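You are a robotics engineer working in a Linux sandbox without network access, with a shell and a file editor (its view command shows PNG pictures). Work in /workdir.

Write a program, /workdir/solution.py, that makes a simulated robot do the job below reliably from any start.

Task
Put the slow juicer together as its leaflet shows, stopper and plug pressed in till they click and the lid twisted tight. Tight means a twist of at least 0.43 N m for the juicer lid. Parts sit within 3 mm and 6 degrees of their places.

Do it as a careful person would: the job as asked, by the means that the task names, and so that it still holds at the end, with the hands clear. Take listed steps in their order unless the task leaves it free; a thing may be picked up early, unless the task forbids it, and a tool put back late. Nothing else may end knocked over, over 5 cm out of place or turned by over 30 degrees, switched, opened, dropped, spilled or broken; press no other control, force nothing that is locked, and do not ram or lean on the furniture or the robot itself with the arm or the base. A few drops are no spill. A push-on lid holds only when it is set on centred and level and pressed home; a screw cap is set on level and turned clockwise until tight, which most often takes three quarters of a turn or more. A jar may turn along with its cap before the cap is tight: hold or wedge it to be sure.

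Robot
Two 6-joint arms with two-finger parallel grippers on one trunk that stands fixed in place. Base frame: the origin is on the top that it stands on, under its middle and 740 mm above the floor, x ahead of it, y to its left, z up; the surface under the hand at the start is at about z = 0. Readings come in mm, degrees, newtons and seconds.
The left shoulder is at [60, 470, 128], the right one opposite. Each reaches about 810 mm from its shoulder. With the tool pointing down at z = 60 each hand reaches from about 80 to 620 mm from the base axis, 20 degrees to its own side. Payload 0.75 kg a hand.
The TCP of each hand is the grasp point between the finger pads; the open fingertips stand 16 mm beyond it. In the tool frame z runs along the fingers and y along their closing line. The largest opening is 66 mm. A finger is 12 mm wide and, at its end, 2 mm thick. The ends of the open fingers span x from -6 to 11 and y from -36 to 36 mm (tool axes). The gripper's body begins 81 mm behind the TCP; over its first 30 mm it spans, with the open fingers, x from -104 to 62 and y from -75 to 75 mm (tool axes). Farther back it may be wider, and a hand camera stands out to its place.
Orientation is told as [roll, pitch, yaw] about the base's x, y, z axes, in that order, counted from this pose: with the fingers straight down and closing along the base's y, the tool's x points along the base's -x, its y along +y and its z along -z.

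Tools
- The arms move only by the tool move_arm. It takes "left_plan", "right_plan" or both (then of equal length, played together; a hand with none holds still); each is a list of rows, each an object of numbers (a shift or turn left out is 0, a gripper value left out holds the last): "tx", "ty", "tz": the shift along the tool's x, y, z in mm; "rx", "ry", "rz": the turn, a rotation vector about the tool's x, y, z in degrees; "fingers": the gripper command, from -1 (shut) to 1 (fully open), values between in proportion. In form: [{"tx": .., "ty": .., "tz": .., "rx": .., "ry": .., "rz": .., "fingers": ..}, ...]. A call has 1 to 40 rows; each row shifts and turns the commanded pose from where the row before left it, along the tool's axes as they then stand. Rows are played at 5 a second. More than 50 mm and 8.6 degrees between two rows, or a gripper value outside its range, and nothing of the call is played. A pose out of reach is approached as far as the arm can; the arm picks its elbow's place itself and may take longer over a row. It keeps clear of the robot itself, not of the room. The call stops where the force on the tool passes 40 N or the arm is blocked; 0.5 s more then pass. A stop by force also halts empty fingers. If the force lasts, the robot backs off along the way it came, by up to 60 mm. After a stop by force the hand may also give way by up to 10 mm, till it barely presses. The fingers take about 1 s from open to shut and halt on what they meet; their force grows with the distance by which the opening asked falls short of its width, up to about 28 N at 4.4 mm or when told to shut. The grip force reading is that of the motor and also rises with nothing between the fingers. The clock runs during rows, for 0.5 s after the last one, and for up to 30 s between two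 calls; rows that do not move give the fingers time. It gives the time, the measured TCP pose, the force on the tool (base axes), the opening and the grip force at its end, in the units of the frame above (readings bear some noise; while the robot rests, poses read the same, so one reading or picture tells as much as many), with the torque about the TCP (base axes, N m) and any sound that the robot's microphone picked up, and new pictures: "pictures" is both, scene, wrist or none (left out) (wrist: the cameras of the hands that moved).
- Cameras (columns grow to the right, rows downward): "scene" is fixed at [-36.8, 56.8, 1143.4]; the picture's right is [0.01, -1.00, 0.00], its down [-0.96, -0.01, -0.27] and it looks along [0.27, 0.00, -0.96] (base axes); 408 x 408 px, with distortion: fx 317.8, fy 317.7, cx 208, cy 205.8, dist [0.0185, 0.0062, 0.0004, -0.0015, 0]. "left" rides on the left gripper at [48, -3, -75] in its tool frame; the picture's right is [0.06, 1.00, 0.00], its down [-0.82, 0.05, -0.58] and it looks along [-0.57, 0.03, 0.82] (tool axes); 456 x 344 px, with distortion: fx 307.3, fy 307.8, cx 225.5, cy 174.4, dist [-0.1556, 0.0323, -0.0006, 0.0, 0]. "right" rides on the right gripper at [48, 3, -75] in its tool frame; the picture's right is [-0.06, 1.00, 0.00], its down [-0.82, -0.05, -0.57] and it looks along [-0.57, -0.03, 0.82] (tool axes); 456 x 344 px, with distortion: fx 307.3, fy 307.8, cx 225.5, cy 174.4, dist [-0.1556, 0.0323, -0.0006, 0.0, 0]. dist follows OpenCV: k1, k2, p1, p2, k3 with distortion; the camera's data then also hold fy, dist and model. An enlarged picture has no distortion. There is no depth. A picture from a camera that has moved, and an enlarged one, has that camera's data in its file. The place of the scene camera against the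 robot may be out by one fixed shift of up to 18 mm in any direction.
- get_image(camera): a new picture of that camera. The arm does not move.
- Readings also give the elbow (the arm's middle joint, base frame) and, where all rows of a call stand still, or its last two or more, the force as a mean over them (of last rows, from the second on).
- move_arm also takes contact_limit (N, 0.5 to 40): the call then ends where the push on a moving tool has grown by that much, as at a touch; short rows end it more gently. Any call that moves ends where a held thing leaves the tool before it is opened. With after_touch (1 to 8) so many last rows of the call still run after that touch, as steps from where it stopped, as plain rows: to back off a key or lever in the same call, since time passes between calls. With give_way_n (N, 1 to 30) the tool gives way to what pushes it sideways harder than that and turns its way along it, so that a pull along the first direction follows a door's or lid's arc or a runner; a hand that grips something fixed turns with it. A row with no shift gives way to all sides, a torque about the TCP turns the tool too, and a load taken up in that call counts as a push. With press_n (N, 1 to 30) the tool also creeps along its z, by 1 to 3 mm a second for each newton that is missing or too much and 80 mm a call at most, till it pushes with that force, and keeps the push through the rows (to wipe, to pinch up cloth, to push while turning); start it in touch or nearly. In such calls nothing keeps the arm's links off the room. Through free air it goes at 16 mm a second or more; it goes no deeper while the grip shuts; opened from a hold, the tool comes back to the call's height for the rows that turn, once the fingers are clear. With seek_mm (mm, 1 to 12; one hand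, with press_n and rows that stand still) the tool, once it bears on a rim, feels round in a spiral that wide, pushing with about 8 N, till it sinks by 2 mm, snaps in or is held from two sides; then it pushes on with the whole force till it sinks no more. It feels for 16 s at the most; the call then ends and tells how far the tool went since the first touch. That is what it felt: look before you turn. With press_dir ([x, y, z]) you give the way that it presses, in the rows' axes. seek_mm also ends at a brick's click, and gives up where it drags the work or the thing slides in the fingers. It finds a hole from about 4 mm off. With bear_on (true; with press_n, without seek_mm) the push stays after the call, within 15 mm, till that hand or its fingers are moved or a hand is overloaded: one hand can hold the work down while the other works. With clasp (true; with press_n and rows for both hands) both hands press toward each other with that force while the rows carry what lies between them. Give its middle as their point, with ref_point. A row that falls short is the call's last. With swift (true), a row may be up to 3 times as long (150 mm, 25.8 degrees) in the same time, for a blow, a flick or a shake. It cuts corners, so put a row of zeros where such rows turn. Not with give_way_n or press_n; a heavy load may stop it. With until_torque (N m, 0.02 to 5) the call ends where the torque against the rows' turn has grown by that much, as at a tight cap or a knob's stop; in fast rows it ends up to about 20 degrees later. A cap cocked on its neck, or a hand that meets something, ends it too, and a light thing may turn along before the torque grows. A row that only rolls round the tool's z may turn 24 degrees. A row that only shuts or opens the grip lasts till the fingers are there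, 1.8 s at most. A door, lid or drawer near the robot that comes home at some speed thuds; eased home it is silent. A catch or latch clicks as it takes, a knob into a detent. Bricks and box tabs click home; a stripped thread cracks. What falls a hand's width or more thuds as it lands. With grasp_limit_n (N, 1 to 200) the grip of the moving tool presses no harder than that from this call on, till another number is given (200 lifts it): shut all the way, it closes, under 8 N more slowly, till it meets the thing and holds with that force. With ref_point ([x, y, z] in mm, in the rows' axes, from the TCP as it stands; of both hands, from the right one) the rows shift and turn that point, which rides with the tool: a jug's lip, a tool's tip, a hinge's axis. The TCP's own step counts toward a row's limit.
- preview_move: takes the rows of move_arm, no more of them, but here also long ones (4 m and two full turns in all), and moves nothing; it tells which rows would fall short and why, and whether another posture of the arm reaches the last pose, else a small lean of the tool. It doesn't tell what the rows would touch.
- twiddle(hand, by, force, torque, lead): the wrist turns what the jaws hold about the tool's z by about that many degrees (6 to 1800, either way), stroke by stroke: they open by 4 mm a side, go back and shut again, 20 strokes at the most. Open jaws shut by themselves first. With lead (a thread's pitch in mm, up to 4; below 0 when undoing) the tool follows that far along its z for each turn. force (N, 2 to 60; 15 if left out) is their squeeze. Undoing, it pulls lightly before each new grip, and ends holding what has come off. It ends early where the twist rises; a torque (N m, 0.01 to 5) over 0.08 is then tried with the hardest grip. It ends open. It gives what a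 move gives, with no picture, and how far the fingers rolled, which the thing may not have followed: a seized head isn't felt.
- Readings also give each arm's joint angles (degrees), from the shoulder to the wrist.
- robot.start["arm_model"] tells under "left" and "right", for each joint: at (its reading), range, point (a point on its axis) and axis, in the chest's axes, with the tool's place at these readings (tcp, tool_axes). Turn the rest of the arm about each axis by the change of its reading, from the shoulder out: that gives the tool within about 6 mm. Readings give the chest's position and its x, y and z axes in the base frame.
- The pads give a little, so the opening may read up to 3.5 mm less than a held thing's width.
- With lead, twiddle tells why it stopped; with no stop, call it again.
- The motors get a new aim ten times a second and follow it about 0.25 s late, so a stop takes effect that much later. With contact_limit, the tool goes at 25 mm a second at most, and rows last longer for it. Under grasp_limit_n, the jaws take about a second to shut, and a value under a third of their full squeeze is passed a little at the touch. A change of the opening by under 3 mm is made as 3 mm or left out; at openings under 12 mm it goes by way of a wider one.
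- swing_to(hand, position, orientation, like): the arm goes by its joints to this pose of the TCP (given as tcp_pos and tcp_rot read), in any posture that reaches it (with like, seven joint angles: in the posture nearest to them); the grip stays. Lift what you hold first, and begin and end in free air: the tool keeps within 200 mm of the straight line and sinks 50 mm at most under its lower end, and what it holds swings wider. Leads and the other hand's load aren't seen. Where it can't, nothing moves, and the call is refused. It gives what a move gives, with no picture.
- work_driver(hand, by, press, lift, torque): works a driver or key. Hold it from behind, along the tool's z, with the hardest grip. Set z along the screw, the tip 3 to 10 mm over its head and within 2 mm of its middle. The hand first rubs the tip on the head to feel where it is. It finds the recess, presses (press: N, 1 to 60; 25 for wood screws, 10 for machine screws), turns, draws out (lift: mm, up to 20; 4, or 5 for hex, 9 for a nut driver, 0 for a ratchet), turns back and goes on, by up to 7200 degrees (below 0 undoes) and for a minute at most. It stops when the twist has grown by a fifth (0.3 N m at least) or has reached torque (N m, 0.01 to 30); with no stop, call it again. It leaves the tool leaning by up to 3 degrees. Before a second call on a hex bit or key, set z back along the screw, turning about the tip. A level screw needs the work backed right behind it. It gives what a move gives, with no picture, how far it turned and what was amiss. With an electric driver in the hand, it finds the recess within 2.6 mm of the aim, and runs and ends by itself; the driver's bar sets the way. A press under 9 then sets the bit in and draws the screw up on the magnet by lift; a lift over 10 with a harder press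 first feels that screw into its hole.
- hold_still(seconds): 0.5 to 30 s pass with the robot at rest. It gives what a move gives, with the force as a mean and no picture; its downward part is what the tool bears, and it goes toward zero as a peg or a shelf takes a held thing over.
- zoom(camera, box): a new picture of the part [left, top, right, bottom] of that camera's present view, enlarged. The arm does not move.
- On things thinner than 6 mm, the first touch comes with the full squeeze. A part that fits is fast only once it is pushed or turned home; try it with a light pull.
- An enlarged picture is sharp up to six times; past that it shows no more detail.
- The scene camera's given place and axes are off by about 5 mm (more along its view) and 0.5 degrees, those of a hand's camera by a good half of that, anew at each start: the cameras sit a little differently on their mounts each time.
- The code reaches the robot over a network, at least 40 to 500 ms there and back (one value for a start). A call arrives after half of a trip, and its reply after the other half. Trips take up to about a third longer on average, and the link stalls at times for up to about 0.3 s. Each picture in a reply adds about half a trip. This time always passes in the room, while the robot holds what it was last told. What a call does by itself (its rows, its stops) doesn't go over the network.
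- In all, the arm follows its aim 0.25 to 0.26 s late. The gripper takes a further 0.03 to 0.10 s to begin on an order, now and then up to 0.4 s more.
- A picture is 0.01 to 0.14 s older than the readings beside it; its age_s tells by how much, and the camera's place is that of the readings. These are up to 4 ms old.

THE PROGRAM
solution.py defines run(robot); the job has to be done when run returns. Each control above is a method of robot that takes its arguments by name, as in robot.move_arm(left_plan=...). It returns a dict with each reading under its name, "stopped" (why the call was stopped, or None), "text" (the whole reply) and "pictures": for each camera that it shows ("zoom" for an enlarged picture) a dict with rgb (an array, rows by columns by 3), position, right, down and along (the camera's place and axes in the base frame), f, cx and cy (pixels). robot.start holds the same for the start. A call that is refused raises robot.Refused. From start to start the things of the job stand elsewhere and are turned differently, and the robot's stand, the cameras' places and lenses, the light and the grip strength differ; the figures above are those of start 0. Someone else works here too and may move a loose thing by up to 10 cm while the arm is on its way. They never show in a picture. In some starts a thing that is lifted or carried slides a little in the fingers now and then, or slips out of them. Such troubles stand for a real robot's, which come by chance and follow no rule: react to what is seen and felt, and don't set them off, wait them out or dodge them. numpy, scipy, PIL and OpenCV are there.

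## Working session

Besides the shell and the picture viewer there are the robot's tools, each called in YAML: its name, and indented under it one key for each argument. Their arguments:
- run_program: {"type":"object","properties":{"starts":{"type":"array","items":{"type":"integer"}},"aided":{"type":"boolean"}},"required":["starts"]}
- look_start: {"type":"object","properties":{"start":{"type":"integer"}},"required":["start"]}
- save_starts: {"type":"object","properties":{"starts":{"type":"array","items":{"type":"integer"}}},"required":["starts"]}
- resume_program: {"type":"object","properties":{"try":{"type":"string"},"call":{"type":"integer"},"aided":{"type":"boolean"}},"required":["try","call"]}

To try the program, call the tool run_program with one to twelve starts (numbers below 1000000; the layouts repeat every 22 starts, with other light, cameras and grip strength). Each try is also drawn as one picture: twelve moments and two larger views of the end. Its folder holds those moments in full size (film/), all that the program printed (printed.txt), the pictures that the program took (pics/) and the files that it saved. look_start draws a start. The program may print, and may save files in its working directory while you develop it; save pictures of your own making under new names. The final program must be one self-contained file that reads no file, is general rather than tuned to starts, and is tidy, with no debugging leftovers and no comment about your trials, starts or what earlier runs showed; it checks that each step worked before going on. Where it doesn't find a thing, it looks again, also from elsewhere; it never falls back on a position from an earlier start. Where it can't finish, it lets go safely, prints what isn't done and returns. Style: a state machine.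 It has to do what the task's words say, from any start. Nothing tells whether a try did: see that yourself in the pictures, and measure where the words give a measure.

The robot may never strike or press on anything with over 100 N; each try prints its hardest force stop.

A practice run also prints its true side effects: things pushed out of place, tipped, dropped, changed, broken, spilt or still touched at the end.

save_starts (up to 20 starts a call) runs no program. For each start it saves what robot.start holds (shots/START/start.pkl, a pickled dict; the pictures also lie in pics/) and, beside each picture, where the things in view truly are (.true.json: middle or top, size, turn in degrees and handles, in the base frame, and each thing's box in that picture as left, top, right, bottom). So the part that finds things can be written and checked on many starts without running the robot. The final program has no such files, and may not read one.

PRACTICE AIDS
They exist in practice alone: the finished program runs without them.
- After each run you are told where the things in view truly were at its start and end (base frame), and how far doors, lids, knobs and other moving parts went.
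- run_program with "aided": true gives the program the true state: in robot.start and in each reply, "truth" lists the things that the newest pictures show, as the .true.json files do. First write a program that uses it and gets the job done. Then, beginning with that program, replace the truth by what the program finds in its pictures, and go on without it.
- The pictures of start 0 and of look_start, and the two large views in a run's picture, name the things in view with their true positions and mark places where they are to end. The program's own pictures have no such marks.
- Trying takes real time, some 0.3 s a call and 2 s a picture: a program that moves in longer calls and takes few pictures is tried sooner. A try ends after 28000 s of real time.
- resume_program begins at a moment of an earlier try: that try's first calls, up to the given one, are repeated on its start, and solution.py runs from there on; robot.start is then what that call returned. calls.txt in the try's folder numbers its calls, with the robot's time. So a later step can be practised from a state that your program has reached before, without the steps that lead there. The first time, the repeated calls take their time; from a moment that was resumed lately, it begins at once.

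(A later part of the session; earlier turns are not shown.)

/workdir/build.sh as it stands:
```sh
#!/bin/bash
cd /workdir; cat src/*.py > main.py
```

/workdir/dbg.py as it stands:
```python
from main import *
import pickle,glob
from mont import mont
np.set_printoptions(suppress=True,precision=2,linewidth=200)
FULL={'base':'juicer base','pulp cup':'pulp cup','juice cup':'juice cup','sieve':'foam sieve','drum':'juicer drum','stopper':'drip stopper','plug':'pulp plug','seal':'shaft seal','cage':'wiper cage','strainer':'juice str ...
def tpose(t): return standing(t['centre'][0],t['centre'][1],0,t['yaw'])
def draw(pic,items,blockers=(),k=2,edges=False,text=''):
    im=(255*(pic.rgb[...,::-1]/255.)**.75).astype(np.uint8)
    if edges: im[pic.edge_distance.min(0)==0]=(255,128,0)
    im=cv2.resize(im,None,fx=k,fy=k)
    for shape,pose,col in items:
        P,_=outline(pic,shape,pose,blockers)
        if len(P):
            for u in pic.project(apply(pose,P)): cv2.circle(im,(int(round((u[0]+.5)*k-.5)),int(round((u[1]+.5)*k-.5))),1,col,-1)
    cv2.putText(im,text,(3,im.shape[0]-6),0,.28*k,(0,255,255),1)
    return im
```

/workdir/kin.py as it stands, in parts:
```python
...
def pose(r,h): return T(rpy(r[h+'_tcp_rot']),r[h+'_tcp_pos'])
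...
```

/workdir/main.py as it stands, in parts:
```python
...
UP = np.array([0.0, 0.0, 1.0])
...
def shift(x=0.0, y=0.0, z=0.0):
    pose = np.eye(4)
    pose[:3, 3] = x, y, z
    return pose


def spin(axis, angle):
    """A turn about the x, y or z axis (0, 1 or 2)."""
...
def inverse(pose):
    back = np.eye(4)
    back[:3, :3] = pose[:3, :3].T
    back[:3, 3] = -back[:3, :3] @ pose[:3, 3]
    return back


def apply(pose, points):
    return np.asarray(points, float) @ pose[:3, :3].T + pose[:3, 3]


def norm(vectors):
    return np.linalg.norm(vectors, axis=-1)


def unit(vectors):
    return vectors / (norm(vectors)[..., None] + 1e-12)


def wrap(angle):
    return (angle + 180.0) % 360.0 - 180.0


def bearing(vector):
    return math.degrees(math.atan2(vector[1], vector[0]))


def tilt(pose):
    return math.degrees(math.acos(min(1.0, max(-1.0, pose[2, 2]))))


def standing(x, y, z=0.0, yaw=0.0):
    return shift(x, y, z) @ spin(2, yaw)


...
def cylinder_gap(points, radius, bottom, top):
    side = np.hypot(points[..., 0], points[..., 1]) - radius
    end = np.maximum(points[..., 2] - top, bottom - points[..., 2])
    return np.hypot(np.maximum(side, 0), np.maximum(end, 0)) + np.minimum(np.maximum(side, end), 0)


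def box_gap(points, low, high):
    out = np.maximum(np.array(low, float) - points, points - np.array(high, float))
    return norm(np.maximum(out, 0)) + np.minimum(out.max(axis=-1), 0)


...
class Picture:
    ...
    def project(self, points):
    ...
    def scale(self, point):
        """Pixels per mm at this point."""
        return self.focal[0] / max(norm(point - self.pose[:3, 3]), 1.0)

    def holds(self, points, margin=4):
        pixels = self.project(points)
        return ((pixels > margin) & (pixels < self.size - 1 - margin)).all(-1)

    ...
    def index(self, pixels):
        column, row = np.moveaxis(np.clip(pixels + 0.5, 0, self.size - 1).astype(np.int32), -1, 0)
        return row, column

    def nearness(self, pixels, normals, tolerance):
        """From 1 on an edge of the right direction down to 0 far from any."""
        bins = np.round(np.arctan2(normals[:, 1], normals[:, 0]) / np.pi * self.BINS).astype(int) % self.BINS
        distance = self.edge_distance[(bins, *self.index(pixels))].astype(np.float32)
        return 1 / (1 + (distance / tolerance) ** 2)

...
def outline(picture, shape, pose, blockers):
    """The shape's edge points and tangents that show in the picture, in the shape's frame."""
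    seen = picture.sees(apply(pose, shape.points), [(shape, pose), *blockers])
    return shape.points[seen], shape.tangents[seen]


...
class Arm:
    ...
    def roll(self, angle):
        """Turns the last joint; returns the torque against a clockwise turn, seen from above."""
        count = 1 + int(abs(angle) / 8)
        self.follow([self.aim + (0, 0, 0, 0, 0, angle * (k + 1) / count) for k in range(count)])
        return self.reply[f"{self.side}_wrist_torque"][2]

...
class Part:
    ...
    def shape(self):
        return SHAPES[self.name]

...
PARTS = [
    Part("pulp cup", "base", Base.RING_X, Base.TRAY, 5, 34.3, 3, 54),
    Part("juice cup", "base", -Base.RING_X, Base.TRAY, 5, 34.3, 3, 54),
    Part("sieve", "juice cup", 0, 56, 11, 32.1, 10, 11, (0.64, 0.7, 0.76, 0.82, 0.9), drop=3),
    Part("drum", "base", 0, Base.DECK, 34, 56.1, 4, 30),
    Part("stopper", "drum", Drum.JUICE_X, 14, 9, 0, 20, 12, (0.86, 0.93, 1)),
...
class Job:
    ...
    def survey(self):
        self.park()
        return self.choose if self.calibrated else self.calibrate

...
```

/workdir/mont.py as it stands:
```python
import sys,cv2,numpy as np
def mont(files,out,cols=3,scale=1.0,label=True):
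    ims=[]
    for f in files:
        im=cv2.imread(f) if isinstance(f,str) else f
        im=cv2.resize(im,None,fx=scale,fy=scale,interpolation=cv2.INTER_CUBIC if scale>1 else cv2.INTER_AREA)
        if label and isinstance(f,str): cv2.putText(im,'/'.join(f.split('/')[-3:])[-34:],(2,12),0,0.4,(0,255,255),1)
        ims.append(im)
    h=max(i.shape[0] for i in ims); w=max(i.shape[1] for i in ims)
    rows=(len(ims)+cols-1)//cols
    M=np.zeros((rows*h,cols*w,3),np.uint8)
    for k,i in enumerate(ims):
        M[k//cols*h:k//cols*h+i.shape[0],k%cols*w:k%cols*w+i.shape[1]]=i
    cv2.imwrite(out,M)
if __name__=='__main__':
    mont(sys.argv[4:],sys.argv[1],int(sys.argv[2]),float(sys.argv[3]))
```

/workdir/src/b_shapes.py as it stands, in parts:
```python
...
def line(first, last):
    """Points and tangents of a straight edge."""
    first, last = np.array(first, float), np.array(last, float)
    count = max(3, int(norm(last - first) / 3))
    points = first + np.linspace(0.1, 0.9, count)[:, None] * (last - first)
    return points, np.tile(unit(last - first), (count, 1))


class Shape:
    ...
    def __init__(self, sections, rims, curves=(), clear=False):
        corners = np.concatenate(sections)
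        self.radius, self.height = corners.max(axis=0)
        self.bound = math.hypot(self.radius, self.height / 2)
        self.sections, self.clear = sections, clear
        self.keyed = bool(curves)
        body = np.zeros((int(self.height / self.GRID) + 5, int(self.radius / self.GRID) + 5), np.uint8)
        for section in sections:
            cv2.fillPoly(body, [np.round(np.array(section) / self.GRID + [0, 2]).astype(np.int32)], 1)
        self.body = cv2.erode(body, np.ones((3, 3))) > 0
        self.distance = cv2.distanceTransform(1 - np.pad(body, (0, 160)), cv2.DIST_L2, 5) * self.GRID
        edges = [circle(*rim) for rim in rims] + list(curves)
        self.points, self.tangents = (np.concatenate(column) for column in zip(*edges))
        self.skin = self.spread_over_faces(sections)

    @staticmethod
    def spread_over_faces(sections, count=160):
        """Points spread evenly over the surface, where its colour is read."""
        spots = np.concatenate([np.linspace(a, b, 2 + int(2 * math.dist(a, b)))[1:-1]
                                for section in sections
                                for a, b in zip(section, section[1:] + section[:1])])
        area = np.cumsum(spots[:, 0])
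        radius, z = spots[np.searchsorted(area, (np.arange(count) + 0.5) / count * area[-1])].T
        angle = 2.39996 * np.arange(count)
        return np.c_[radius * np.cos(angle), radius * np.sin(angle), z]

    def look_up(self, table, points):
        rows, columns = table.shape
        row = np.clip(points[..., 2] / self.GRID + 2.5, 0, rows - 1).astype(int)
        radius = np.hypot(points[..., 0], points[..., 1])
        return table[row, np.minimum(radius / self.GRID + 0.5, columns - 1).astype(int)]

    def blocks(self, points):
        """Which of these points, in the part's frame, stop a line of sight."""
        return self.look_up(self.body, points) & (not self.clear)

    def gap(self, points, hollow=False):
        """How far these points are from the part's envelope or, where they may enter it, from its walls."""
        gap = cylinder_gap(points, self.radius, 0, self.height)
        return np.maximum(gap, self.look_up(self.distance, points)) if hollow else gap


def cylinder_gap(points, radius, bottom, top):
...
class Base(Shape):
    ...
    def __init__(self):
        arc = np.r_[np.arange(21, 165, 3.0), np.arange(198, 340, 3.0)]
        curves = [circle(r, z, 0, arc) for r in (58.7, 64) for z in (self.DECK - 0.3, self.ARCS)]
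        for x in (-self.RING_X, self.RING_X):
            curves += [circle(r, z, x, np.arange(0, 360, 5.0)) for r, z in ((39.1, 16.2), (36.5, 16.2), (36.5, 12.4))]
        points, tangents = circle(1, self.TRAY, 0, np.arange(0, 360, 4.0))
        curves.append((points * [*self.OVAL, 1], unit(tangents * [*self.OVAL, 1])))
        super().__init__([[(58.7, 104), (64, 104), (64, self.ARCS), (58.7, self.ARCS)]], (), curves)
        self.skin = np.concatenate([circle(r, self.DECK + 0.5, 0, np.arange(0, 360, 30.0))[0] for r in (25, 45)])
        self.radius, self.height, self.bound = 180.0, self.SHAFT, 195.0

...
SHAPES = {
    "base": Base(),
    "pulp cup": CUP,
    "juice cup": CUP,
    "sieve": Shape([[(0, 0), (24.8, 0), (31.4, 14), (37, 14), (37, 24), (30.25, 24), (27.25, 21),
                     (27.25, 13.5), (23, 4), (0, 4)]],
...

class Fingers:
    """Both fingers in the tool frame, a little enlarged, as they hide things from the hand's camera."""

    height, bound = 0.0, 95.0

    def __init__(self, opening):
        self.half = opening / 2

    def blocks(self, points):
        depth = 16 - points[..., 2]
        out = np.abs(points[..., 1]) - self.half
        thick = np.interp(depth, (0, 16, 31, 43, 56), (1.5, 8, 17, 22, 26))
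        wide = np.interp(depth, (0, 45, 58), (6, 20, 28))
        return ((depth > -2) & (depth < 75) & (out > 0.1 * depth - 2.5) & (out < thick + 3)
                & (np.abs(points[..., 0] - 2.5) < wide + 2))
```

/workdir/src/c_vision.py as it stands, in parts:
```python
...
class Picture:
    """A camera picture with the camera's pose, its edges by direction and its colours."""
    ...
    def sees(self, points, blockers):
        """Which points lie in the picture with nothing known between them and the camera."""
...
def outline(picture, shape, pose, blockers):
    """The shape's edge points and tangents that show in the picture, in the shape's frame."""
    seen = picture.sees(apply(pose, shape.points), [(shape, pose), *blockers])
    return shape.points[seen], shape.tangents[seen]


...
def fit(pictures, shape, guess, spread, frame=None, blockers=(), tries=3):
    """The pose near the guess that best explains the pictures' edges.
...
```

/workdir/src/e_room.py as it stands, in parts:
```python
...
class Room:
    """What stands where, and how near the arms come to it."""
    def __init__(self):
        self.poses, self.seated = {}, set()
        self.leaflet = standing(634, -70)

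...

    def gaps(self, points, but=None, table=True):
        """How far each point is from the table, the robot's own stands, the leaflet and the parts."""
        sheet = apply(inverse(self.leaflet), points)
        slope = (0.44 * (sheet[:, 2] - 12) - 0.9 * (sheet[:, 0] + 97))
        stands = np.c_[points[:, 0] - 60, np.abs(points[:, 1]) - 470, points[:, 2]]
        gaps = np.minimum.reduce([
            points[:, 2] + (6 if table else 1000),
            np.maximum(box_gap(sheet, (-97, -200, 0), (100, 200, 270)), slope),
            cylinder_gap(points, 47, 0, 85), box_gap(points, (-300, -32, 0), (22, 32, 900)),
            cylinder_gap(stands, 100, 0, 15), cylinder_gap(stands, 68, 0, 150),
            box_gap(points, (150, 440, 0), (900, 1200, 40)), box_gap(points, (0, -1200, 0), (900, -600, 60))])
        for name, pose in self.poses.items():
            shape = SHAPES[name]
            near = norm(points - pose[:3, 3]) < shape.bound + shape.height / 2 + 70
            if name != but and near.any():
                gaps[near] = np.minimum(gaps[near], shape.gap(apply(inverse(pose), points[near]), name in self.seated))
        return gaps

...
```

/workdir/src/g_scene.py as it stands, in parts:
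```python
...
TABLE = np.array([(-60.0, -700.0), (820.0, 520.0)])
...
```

View /workdir/tmp/m.png

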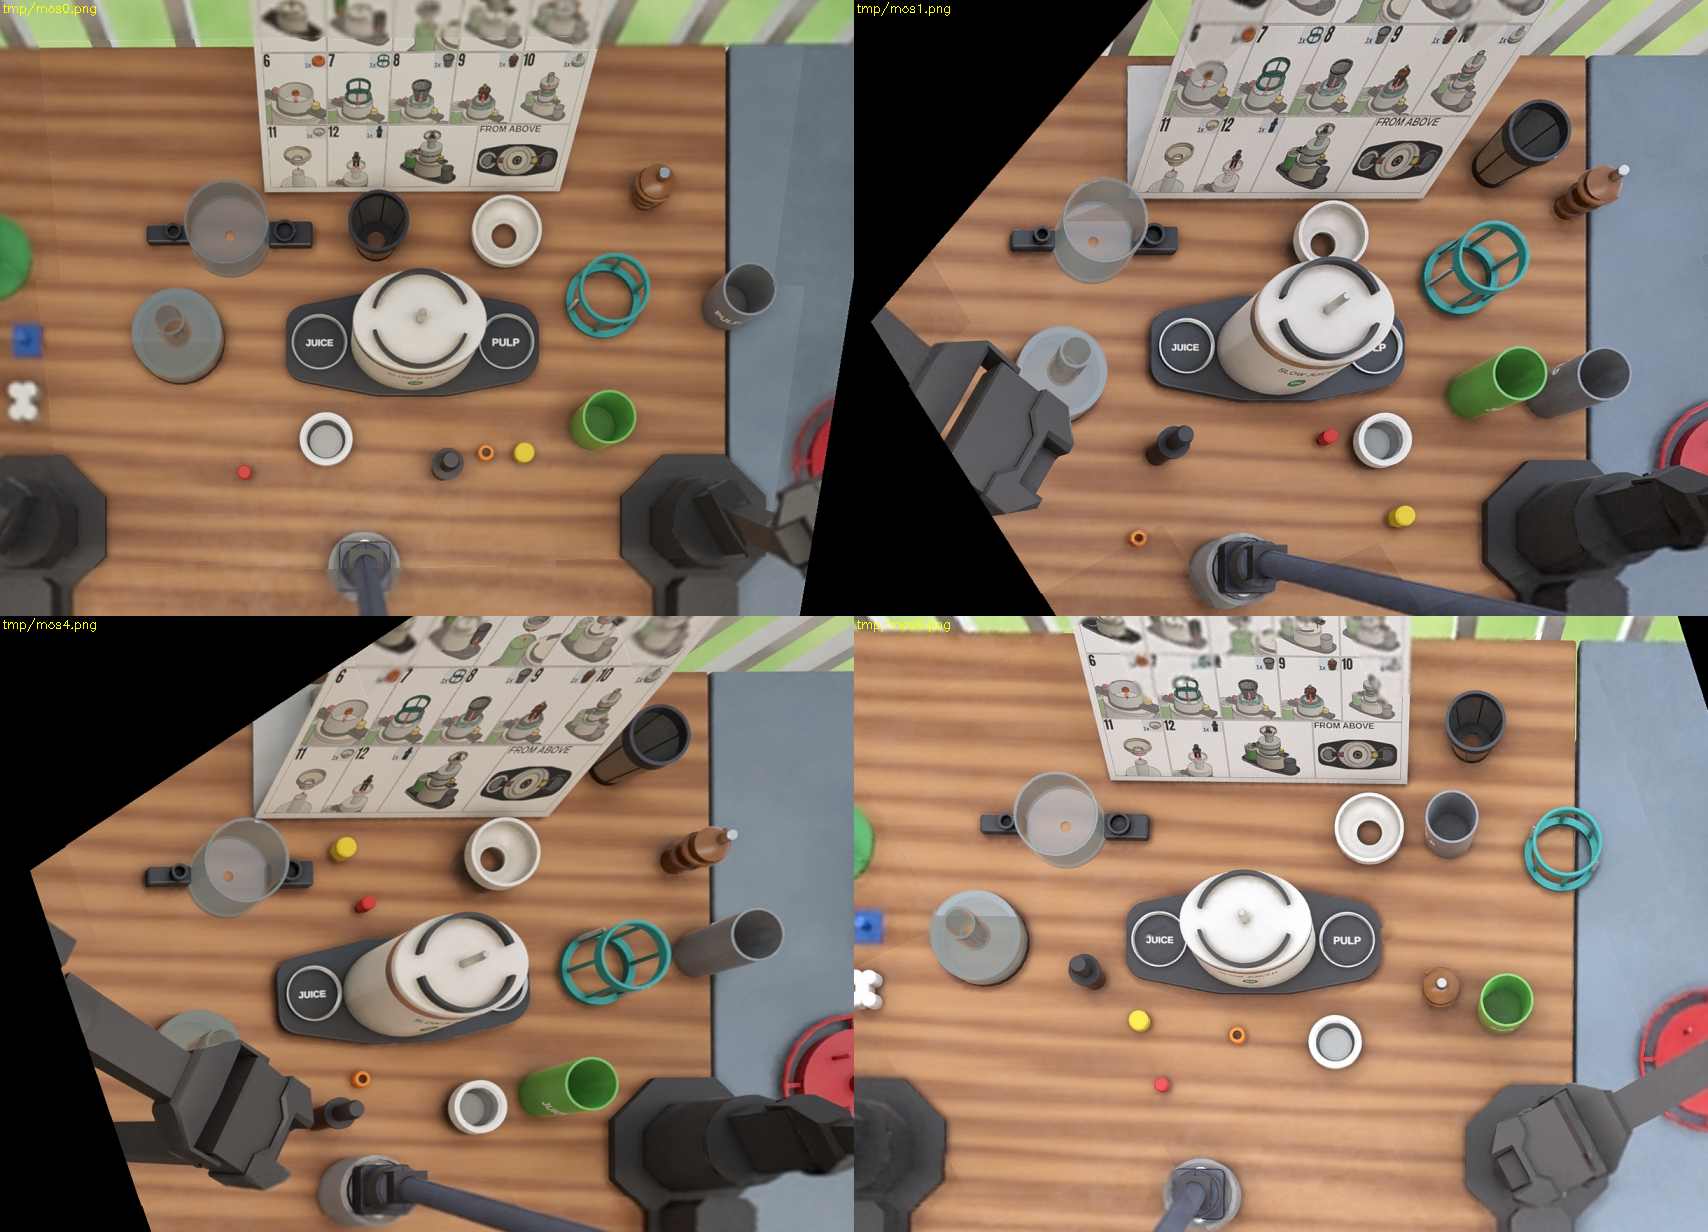

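```bash
cd /workdir; python - <<'E'
s=open('src/b_shapes.py').read()
s=s.replace('''        self.skin = self.spread_over_faces(sections)

''','''        self.skin = self.spread_over_faces(sections)
        self.sides = [(a, b) for section in sections for a, b in zip(section, section[1:]) if b[1] - a[1] > 8]

    def edges(self, eye):
        """Points and tangents of the rims, and of the outline that the sides have for an eye in the part's frame."""
        edges, towards = [(self.points, self.tangents)], math.atan2(eye[1], eye[0])
        for (r0, z0), (r1, z1) in self.sides:
            cosine = (r0 + (r1 - r0) * (eye[2] - z0) / (z1 - z0)) / (math.hypot(*eye[:2]) + 1e-6)
            for angle in towards + np.arccos([cosine] * 2) * (1, -1) if abs(cosine) < 0.9 else ():
                c, s = math.cos(angle), math.sin(angle)
                edges.append(line((r0 * c, r0 * s, z0), (r1 * c, r1 * s, z1)))
        return (np.concatenate(column) for column in zip(*edges))

    def rests(self):
        """The poses in which the part can stay on a table: upright first, then on its side or upside down."""
        rows, columns = np.nonzero(self.body)
        middle = np.array([0, np.average(rows - 2, weights=columns) * self.GRID])
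        corners = np.concatenate(self.sections).astype(np.float32)
        hull = cv2.convexHull(np.r_[corners, corners * np.float32((-1, 1))])[:, 0].astype(float)
        poses = [np.eye(4)]
        for first, last in zip(hull, np.roll(hull, -1, 0)):
            along = unit(last - first)
            outward = np.array([along[1], -along[0]])
            if (not self.keyed and outward[0] >= 0 and outward[1] > -0.99 and norm(last - first) > 6
                    and (middle - first) @ along > -2 and (last - middle) @ along > -2):
                poses.append(shift(0, 0, outward @ first) @ spin(1, 90 + bearing(outward)))
        return poses

''')
s=s.replace('''        self.radius, self.height, self.bound = 180.0, self.SHAFT, 195.0''','''        self.radius, self.height, self.bound, self.sides = 180.0, self.SHAFT, 195.0, []''')
s=s.replace('''

class Fingers:''','''# Logarithms of red over green, of blue over green, and of the lightness over the table's.
COLOURS = {
    "base": (0.04, -0.04, 0.70), "pulp cup": (0.04, -0.02, -0.44), "juice cup": (-0.44, -0.89, -0.49),
    "sieve": (0.03, -0.04, 0.39), "drum": (0.08, -0.09, 0.02), "stopper": (1.15, -0.12, -0.37),
    "plug": (0.21, -1.18, 0.09), "seal": (0.62, -0.78, -0.26), "cage": (-0.76, -0.09, -0.20),
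    "strainer": (0.08, -0.07, -1.02), "auger": (0.48, -0.42, -0.47), "lid": (0.01, -0.06, 0.11),
    "hopper": (0.06, -0.07, 0.56), "pusher": (0.24, -0.11, -0.76), "leaflet": (0.08, -0.08, 0.35),
}


class Fingers:''')
open('src/b_shapes.py','w').write(s)
s=open('src/c_vision.py').read()
s=s.replace('''    seen = picture.sees(apply(pose, shape.points), [(shape, pose), *blockers])
    return shape.points[seen], shape.tangents[seen]''','''    points, tangents = shape.edges(apply(np.linalg.inv(pose), picture.pose[:3, 3]))
    seen = picture.sees(apply(pose, points), [(shape, pose), *blockers])
    return points[seen], tangents[seen]''')
open('src/c_vision.py','w').write(s)
E
./build.sh; python - <<'E'
from dbg import *
for n,s in SHAPES.items(): print(n,[('%.0f'%tilt(p),'%.0f'%p[2,3], '%.1f'%apply(p,s.points)[:,2].min()) for p in s.rests()],len(s.sides))
E
cat > t_look.py <<'E'
from dbg import *
import sys,collections
def load(f):
    d=pickle.load(open(f,'rb'))
    pic=Picture(dict(rgb=d['rgb'],f=d['focal'][0],fy=d['focal'][1],cx=d['centre'][0],cy=d['centre'][1],dist=d['lens']),d['cam'],[(Fingers(d['fingers'][0]),d['fingers'][1])])
    return d,pic
if __name__=='__main__':
    R=collections.defaultdict(list)
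    for f in sorted(glob.glob('runs/017_start*/p*.pkl')+glob.glob('runs/024_start*/p*.pkl')):
        d,pic=load(f); n=d['name']; sh=SHAPES[n]; t=d['truth'].get(n)
        if t is None or t['tilt']>10: continue
        bl=[(SHAPES[m],p) for m,p in d['poses'].items() if m!=n]; sides=sh.sides; row=[]
        for sd in ([],sides):
            sh.sides=sd
            o=fit([pic],sh,d['pose'],(2,2,2.5,1.5,1.5,1.5*sh.keyed),blockers=bl if d['kind']=='look' else ())
            row+=[o.support,o.pose[2,3]-t['foot_top_z'][0]-d['off'][2],tilt(o.pose)-t['tilt']]
        R[n,d['kind']].append(row)
    for k,v in R.items(): v=np.array(v); print('%20s %2d'%(k,len(v)),'sup',v[:,[0,3]].min(0),np.median(v[:,[0,3]],0),'dz',np.median(v[:,[1,4]],0),v[:,[1,4]].std(0),'tilt',abs(v[:,[2,5]]).mean(0))
E
python t_look.py
```

```text
base [('0', '0', '12.0')] 0
pulp cup [('0', '0', '0.0'), ('180', '70', '-0.0'), ('88', '33', '-0.0')] 1
juice cup [('0', '0', '0.0'), ('180', '70', '-0.0'), ('88', '33', '-0.0')] 1
sieve [('0', '0', '0.0'), ('180', '24', '-0.0'), ('90', '37', '-0.0')] 2
drum [('0', '0', '0.0')] 1
stopper [('0', '0', '0.0'), ('180', '22', '-0.0'), ('70', '6', '-0.0'), ('90', '10', '-0.0')] 2
plug [('0', '0', '0.0'), ('180', '22', '-0.0'), ('70', '10', '-0.0'), ('90', '14', '-0.0')] 2
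seal [('0', '0', '0.0'), ('180', '9', '-0.0'), ('90', '12', '-0.0')] 0
cage [('0', '0', '0.0'), ('96', '53', '-0.0'), ('180', '55', '-0.0')] 1
strainer [('0', '0', '0.0'), ('180', '65', '-0.0'), ('77', '28', '-0.0')] 2
auger [('0', '0', '0.0'), ('128', '47', '-0.0'), ('172', '68', '-0.0'), ('84', '19', '-0.0')] 3
lid [('0', '0', '0.0'), ('92', '64', '-0.1'), ('126', '72', '-0.1'), ('180', '91', '0.3')] 3
hopper [('0', '0', '15.0'), ('180', '35', '-0.0')] 3
pusher [('0', '0', '0.0'), ('180', '80', '-0.0'), ('84', '17', '-0.0')] 2
('pulp cup', 'look') 10 sup [0.83 0.81] [0.92 0.92] dz [-0.58 -0.58] [0.46 0.46] tilt [0.22 0.2 ]
('pulp cup', 'hold') 10 sup [0.88 0.87] [0.93 0.92] dz [0.77 0.84] [0.6  0.58] tilt [0.26 0.27]
('juice cup', 'look') 11 sup [0.85 0.82] [0.93 0.92] dz [-0.71 -0.7 ] [0.35 0.36] tilt [0.31 0.29]
('juice cup', 'hold') 10 sup [0.85 0.87] [0.92 0.93] dz [1.07 1.  ] [0.64 0.66] tilt [0.21 0.22]
   ('sieve', 'look') 21 sup [0.83 0.84] [0.92 0.93] dz [-0.47 -0.49] [1.45 1.45] tilt [0.49 0.46]
   ('sieve', 'hold') 13 sup [0.09 0.09] [0.16 0.15] dz [2.83 2.7 ] [2.9  2.89] tilt [2.15 2.16]
    ('drum', 'look') 10 sup [0.45 0.55] [0.74 0.76] dz [-0.94 -0.96] [1.46 1.49] tilt [0.48 0.37]
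    ('drum', 'hold') 10 sup [0.58 0.57] [0.76 0.78] dz [2.94 2.89] [1.08 1.08] tilt [0.27 0.27]
 ('stopper', 'look')  9 sup [0.74 0.75] [0.85 0.87] dz [-1.52 -1.64] [0.55 0.49] tilt [0.44 0.43]
 ('stopper', 'hold') 20 sup [0.48 0.48] [0.8 0.8] dz [-1.45 -1.45] [1.8  1.54] tilt [0.37 0.36]
    ('plug', 'look')  8 sup [0.66 0.71] [0.78 0.79] dz [-1.36 -1.37] [0.21 0.43] tilt [0.24 0.25]
    ('plug', 'hold')  8 sup [0.41 0.39] [0.48 0.47] dz [2.08 1.85] [1.73 1.71] tilt [0.4  0.39]
    ('seal', 'look') 10 sup [0.74 0.74] [0.83 0.83] dz [-0.82 -0.82] [0.66 0.66] tilt [1.18 1.18]
    ('seal', 'hold')  9 sup [0.24 0.24] [0.33 0.33] dz [0.85 0.85] [9.44 9.44] tilt [3.13 3.13]
    ('cage', 'look')  2 sup [0.86 0.85] [0.87 0.86] dz [-0.88 -0.89] [0.22 0.21] tilt [0.1 0.1]
    ('cage', 'hold')  2 sup [0.9 0.9] [0.91 0.91] dz [-0.14 -0.14] [0.02 0.02] tilt [0.34 0.34]
('strainer', 'look')  2 sup [0.89 0.89] [0.89 0.89] dz [-0.73 -0.75] [0.21 0.23] tilt [0.35 0.34]
('strainer', 'hold')  2 sup [0.82 0.8 ] [0.85 0.85] dz [0.67 0.64] [0.24 0.22] tilt [0.73 0.72]
   ('auger', 'look')  2 sup [0.84 0.84] [0.87 0.86] dz [-1.51 -0.79] [0.68 0.17] tilt [0.7  0.77]
   ('auger', 'hold')  2 sup [0.8  0.69] [0.84 0.77] dz [-1.38 -1.32] [0.53 0.54] tilt [0.25 0.55]
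     ('lid', 'look')  2 sup [0.44 0.45] [0.49 0.52] dz [0.26 0.25] [0.02 0.02] tilt [0.1  0.12]
     ('lid', 'hold')  2 sup [0.5  0.52] [0.51 0.53] dz [2.23 2.24] [0.16 0.16] tilt [0.24 0.25]
  ('hopper', 'look')  3 sup [0.89 0.89] [0.9 0.9] dz [-0.   -0.01] [0.22 0.21] tilt [0.36 0.35]
  ('hopper', 'hold')  2 sup [0.95 0.95] [0.95 0.95] dz [-0.62 -0.62] [0.02 0.02] tilt [0.91 0.91]
  ('pusher', 'look')  2 sup [0.7  0.74] [0.76 0.79] dz [0.05 0.35] [0.7  1.05] tilt [0.15 0.22]
  ('pusher', 'hold')  2 sup [0.73 0.77] [0.74 0.77] dz [-0.19 -0.19] [0.15 0.16] tilt [0.26 0.19]
```

```bash
cd /workdir; cat >> src/g_scene.py <<'E'
def table_points(low, high, step):
    return np.array([(x, y, 0.0) for x in np.arange(low[0], high[0], step) for y in np.arange(low[1], high[1], step)])


def tints(picture):
    """Every pixel's colour, in the terms of COLOURS."""
    red, green, blue = np.moveaxis(np.log(picture.plain + 0.03), -1, 0)
    light = (red + green + blue) / 3
    table = table_points((50, -450), (520, 350), 10)
    table = table[picture.holds(table)]
    if len(table):
        light -= np.median(light[picture.index(picture.project(table))])
    return np.dstack([red - green, blue - green, light])


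def likeness(colours, name):
    """From 1 for the colour of this thing down to 0."""
    colour = np.array(COLOURS[name], np.float32)
    spread = np.r_[0.1 + 0.2 * np.abs(colour[:2]), 0.35].astype(np.float32)
    return 1 / (1 + (((colours - colour) / spread) ** 2).sum(-1) / 4) ** 2


def skin_pixels(picture, shape, pose, blockers=()):
    points = apply(pose, shape.skin)
    return picture.project(points[picture.sees(points, [(shape, pose), *blockers])])


class Finder:
    """Searches a picture for things that rest on the table, by their colours and edges."""

    def __init__(self, picture):
        self.picture, self.colours = picture, tints(picture)
        self.spots = table_points(*TABLE, 4)
        self.spots = self.spots[picture.holds(self.spots)]

    def leaflet(self, base):
        """The leaflet's place, from the front edge of the sheet behind the base, or None."""
        xs, ys = base[0, 3] + np.arange(120, 450, 2.0), base[1, 3] + np.arange(-400, 400, 4.0)
        spots = np.stack(np.meshgrid(xs, ys, [0.0], indexing="ij"), -1)[:, :, 0]
        paper = likeness(self.colours[self.picture.index(self.picture.project(spots))], "leaflet") > 0.4
        share = cv2.blur(paper.astype(np.float32), (104, 3))
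        rows = np.flatnonzero(share.max(1) > 0.7)
        if len(rows):
            row = share[min(rows[0] + 2, len(xs) - 1)]
            return standing(xs[rows[0]] + 97, ys[row > row.max() - 0.02].mean())
        return None

    def matches(self, shape, rest, alike, spots):
        """How well a shape in this rest pose matches at each spot."""
        picture, scores = self.picture, np.zeros(len(spots))
        cells = spots[:, 0] // 130 * 100 + spots[:, 1] // 130
        for cell in np.unique(cells):
            middle = spots[cells == cell].mean(0)
            pose, offsets = shift(*middle) @ rest, (spots[cells == cell] - middle)[:, None]
            points, tangents = outline(picture, shape, pose, ())
            if len(points) >= 8:
                every = 1 + len(points) // 70
                points, skin = apply(pose, points[::every]), apply(pose, shape.skin[::3])
                skin = skin[picture.sees(skin, [(shape, pose)])]
                normals = picture.normals(points, tangents[::every] @ pose[:3, :3].T)
                edges = picture.nearness(picture.project(points + offsets), normals, 3 * picture.scale(middle))
                colour = alike[picture.index(picture.project(skin + offsets))].sum(1) / max(len(skin), 1)
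                scores[cells == cell] = edges.mean(1) * (0.4 + colour)
        return scores

    def candidates(self, name, rests, room, count=4):
        """The best places for a thing, away from what the room holds, as pairs of score and pose."""
        picture, shape, alike = self.picture, SHAPES[name], likeness(self.colours, name)
        spots, blockers, guesses = self.spots, room.blockers(name), []
        spots = spots[room.gaps(spots + 6 * UP, name, table=False, fixtures=False) > 0]
        for rest in rests:
            middle = apply(rest, (0, 0, shape.height / 2))
            width = 1 + int(min(2 * shape.radius, 110) * picture.scale(spots.mean(0)))
            promise = cv2.blur(alike, (width, width))[picture.index(picture.project(spots + middle[2] * UP))]
            hopeful = spots[np.argsort(-promise)[:12000 if tilt(rest) < 1 and not shape.keyed else 3000]]
            for yaw in range(0, 360, 12) if shape.keyed or 1 < tilt(rest) < 179 else (0,):
                pose = spin(2, yaw) @ shift(-middle[0], -middle[1]) @ rest
                scores = self.matches(shape, pose, alike, hopeful)
                for _ in range(count):
                    best = np.argmax(scores)
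                    guesses.append((scores[best], shift(*hopeful[best]) @ pose))
                    scores[norm(hopeful - hopeful[best]) < shape.radius / 2] = 0
        found = []
        for _, guess in sorted(guesses, key=lambda pair: -pair[0])[:count]:
            frame = shift(*apply(guess, (0, 0, shape.height / 2)))
            turns = 5 * (shape.keyed or 1 < tilt(guess) < 179)
            best = fit([picture], shape, guess, (3, 3, 0, 0, 0, turns), frame, blockers)
            colour = alike[picture.index(skin_pixels(picture, shape, best.pose, blockers))]
            found.append((best.merit * (0.4 + colour.sum() / (len(colour) + 3)), best.pose))
        return sorted(found, key=lambda pair: -pair[0])


E
python - <<'E'
s=open('/workdir/src/e_room.py').read()
a=s.index("    def gaps("); b=s.index("        for name, pose in self.poses.items():\n            shape")
s=s[:a]+'''    def gaps(self, points, but=None, table=True, fixtures=True):
        """How far each point is from the leaflet, the table, the robot's stands, what lies beyond them, and the parts."""
        sheet = apply(inverse(self.leaflet), points)
        gaps = np.maximum(box_gap(sheet, (-97, -205, 0), (100, 205, 270)),
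                          0.44 * (sheet[:, 2] - 12) - 0.9 * (sheet[:, 0] + 97))
        if table:
            gaps = np.minimum(gaps, points[:, 2] + 6)
        if fixtures:
            stands = np.c_[points[:, 0] - 60, np.abs(points[:, 1]) - 470, points[:, 2]]
            gaps = np.minimum.reduce([
                gaps, cylinder_gap(points, 47, 0, 85), box_gap(points, (-300, -32, 0), (22, 32, 900)),
                cylinder_gap(stands, 100, 0, 15), cylinder_gap(stands, 68, 0, 150),
                box_gap(points, (150, 440, 0), (900, 1200, 40)), box_gap(points, (0, -1200, 0), (900, -600, 60))])
'''+s[b:]
s=s.replace("self.leaflet = standing(634, -70)","self.leaflet = shift(2000)")
open('/workdir/src/e_room.py','w').write(s)
E
./build.sh; cat > t_det.py <<'E'
from dbg import *
import time,sys
for s in map(int,sys.argv[1:]):
    d=pickle.load(open(f'runs/004_start{s}/survey.pkl','rb')); t0=time.time()
    pic=Picture(pickle.load(open(f'tmp/mos{s}.pkl','rb'))); F=Finder(pic); room=Room()
    c=F.candidates('base',[np.eye(4)],room); B=c[0][1]; T=tpose(d['truth'][FULL['base']])
    if B[1,0]>0: B=B@spin(2,180)
    C=T@inverse(B); room.poses['base']=B; L=F.leaflet(B); room.leaflet=L
    out='%d base %.2f/%.2f off %s yaw %.1f leaflet %s | '%(s,c[0][0],c[1][0],(B-T)[:2,3].round(),wrap(bearing(c[0][1][:,0])-bearing(T[:,0])),(C@L)[:2,3].round()-d['truth']['juicer leaflet']['centre'][:2] if 'juicer leaflet' in d['truth'] else L[:2,3]); t1=time.time()
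    for p in PARTS:
        c=F.candidates(p.name,[np.eye(4)],room); t=d['truth'].get(FULL[p.name])
        if t is None: out+='%s ?%.2f '%(p.name[:5],c[0][0]); continue
        e=[norm((C@P)[:2,3]-t['centre'][:2]) for _,P in c]
        good=max([sc for (sc,_),x in zip(c,e) if x<15]+[0]); bad=max([sc for (sc,_),x in zip(c,e) if x>=15]+[0])
        out+='%s %.0f/%.0f(%.0f) '%(p.name[:5],100*good,100*bad,e[0])
        if p.name=='drum': out+='y%.0f '%wrap(bearing(c[0][1][:,0])-t['yaw'])
    print(out,'%.0f+%.0fs'%(t1-t0,time.time()-t1),flush=True)
E
python t_det.py 0 1 2 3 4 5 & python t_det.py 6 7 8 9 10 11; wait
```

```text
0 base 0.83/0.82 off [7. 3.] yaw -0.2 leaflet [645.94 -67.31] | pulp  70/31(3) juice 64/34(2) sieve 88/43(2) drum 80/0(2) y0 stopp 68/0(2) plug 61/0(2) seal 63/27(1) cage 66/17(2) strai 70/24(1) auger 65/32(3) lid 61/24(2) hoppe 97/30(1) pushe 59/24(1)  11+18s
6 base 0.80/0.79 off [-3.  8.] yaw -179.9 leaflet [633.77 -59.85] | pulp  55/38(7) juice 59/31(5) sieve 71/37(5) drum 66/0(1) y-0 stopp 53/0(2) plug 59/12(2) seal 66/24(1) cage 53/19(5) strai 50/25(6) auger 58/24(8) lid 54/20(2) hoppe 84/32(4) pushe 39/24(2)  11+21s
7 base 0.92/0.91 off [ 3. -4.] yaw 0.3 leaflet [695.69 -58.42] | pulp  72/37(3) juice 65/37(3) sieve 100/46(1) drum 82/0(2) y0 stopp 68/23(1) plug 58/21(1) seal 68/20(1) cage 69/17(2) strai 75/31(1) auger 67/30(3) lid 67/20(2) hoppe 99/31(2) pushe 66/22(0)  11+19s
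1 base 0.86/0.85 off [-2. -8.] yaw -0.0 leaflet [635.23 -43.82] | pulp  62/26(1) juice 65/33(1) sieve 81/35(0) drum 72/0(2) y0 stopp 52/0(0) plug 60/0(1) seal 47/0(2) cage 57/16(1) strai 49/20(3) auger 48/27(2) lid 45/27(1) hoppe 85/39(2) pushe 44/15(1)  11+25s
2 base 0.94/0.94 off [-2.  6.] yaw 0.5 leaflet [687.43 -59.68] | pulp  67/32(1) juice 59/35(0) sieve 86/48(1) drum 64/0(2) y-180 stopp 58/0(1) plug 60/0(0) seal 62/29(1) cage 66/18(1) strai 63/24(1) auger 65/0(1) lid 63/20(1) hoppe 99/26(1) pushe 60/28(1)  11+18s
8 base 0.97/0.94 off [  3. -15.] yaw -0.0 leaflet [642.08 -84.66] | pulp  63/38(2) juice 63/32(1) sieve 79/49(1) drum 84/0(1) y0 stopp 55/22(0) plug 64/0(0) seal 64/0(1) cage 67/18(1) strai 59/26(1) auger 58/27(1) lid 67/24(1) hoppe 89/37(0) pushe 57/25(0)  12+24s
3 base 0.83/0.83 off [ 24. -10.] yaw 1.0 leaflet [664.66 -82.08] | pulp  59/32(9) juice 59/33(6) sieve 80/37(6) drum 78/0(9) y-0 stopp 60/0(8) plug 61/0(7) seal 63/22(6) cage 62/18(3) strai 61/23(7) auger 64/21(6) lid 55/25(6) hoppe 94/39(3) pushe 56/23(4)  12+22s
9 base 0.83/0.82 off [-7. 12.] yaw -0.3 leaflet [683.03 -56.54] | pulp  60/35(2) juice 59/34(2) sieve 87/38(2) drum 84/0(3) y-1 stopp 64/0(3) plug 63/0(2) seal 68/19(2) cage 64/19(4) strai 63/26(2) auger 75/0(1) lid 68/30(4) hoppe 90/30(2) pushe 53/22(3)  12+20s
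10 base 0.86/0.86 off [-10.   4.] yaw -0.1 leaflet [626.51 -59.83] | pulp  61/39(4) juice 54/33(3) sieve 80/39(2) drum 78/0(1) y0 stopp 67/0(1) plug 59/0(1) seal 66/27(2) cage 72/20(3) strai 57/25(3) auger 66/20(5) lid 65/31(1) hoppe 82/34(3) pushe 57/22(2)  8+20s
4 base 0.90/0.88 off [-6. 19.] yaw 0.9 leaflet [631.55 -53.59] | pulp  66/38(6) juice 60/31(3) sieve 83/30(3) drum 74/0(4) y-0 stopp 48/0(1) plug 54/0(3) seal 57/0(1) cage 54/18(4) strai 43/31(5) auger 58/20(5) lid 0/22(820) hoppe 86/37(2) pushe 45/22(3)  15+21s
11 base 0.98/0.98 off [ 2. 14.] yaw -0.6 leaflet [639.16 -56.38] | pulp  55/45(2) juice 58/29(1) sieve 85/39(1) drum 86/0(1) y-1 stopp 57/25(2) plug 56/17(2) seal 72/24(0) cage 66/23(2) strai 58/33(4) auger 67/0(3) lid 70/25(1) hoppe 89/37(2) pushe 65/20(0)  14+24s
5 base 0.91/0.89 off [ -4. -12.] yaw -0.4 leaflet [633.76 -82.47] | pulp  65/36(3) juice 59/35(2) sieve 84/37(3) drum 77/0(1) y0 stopp 63/0(2) plug 64/0(2) seal 66/20(0) cage 64/22(2) strai 67/28(2) auger 68/22(3) lid 60/22(2) hoppe 97/38(1) pushe 62/23(2)  9+25s
```

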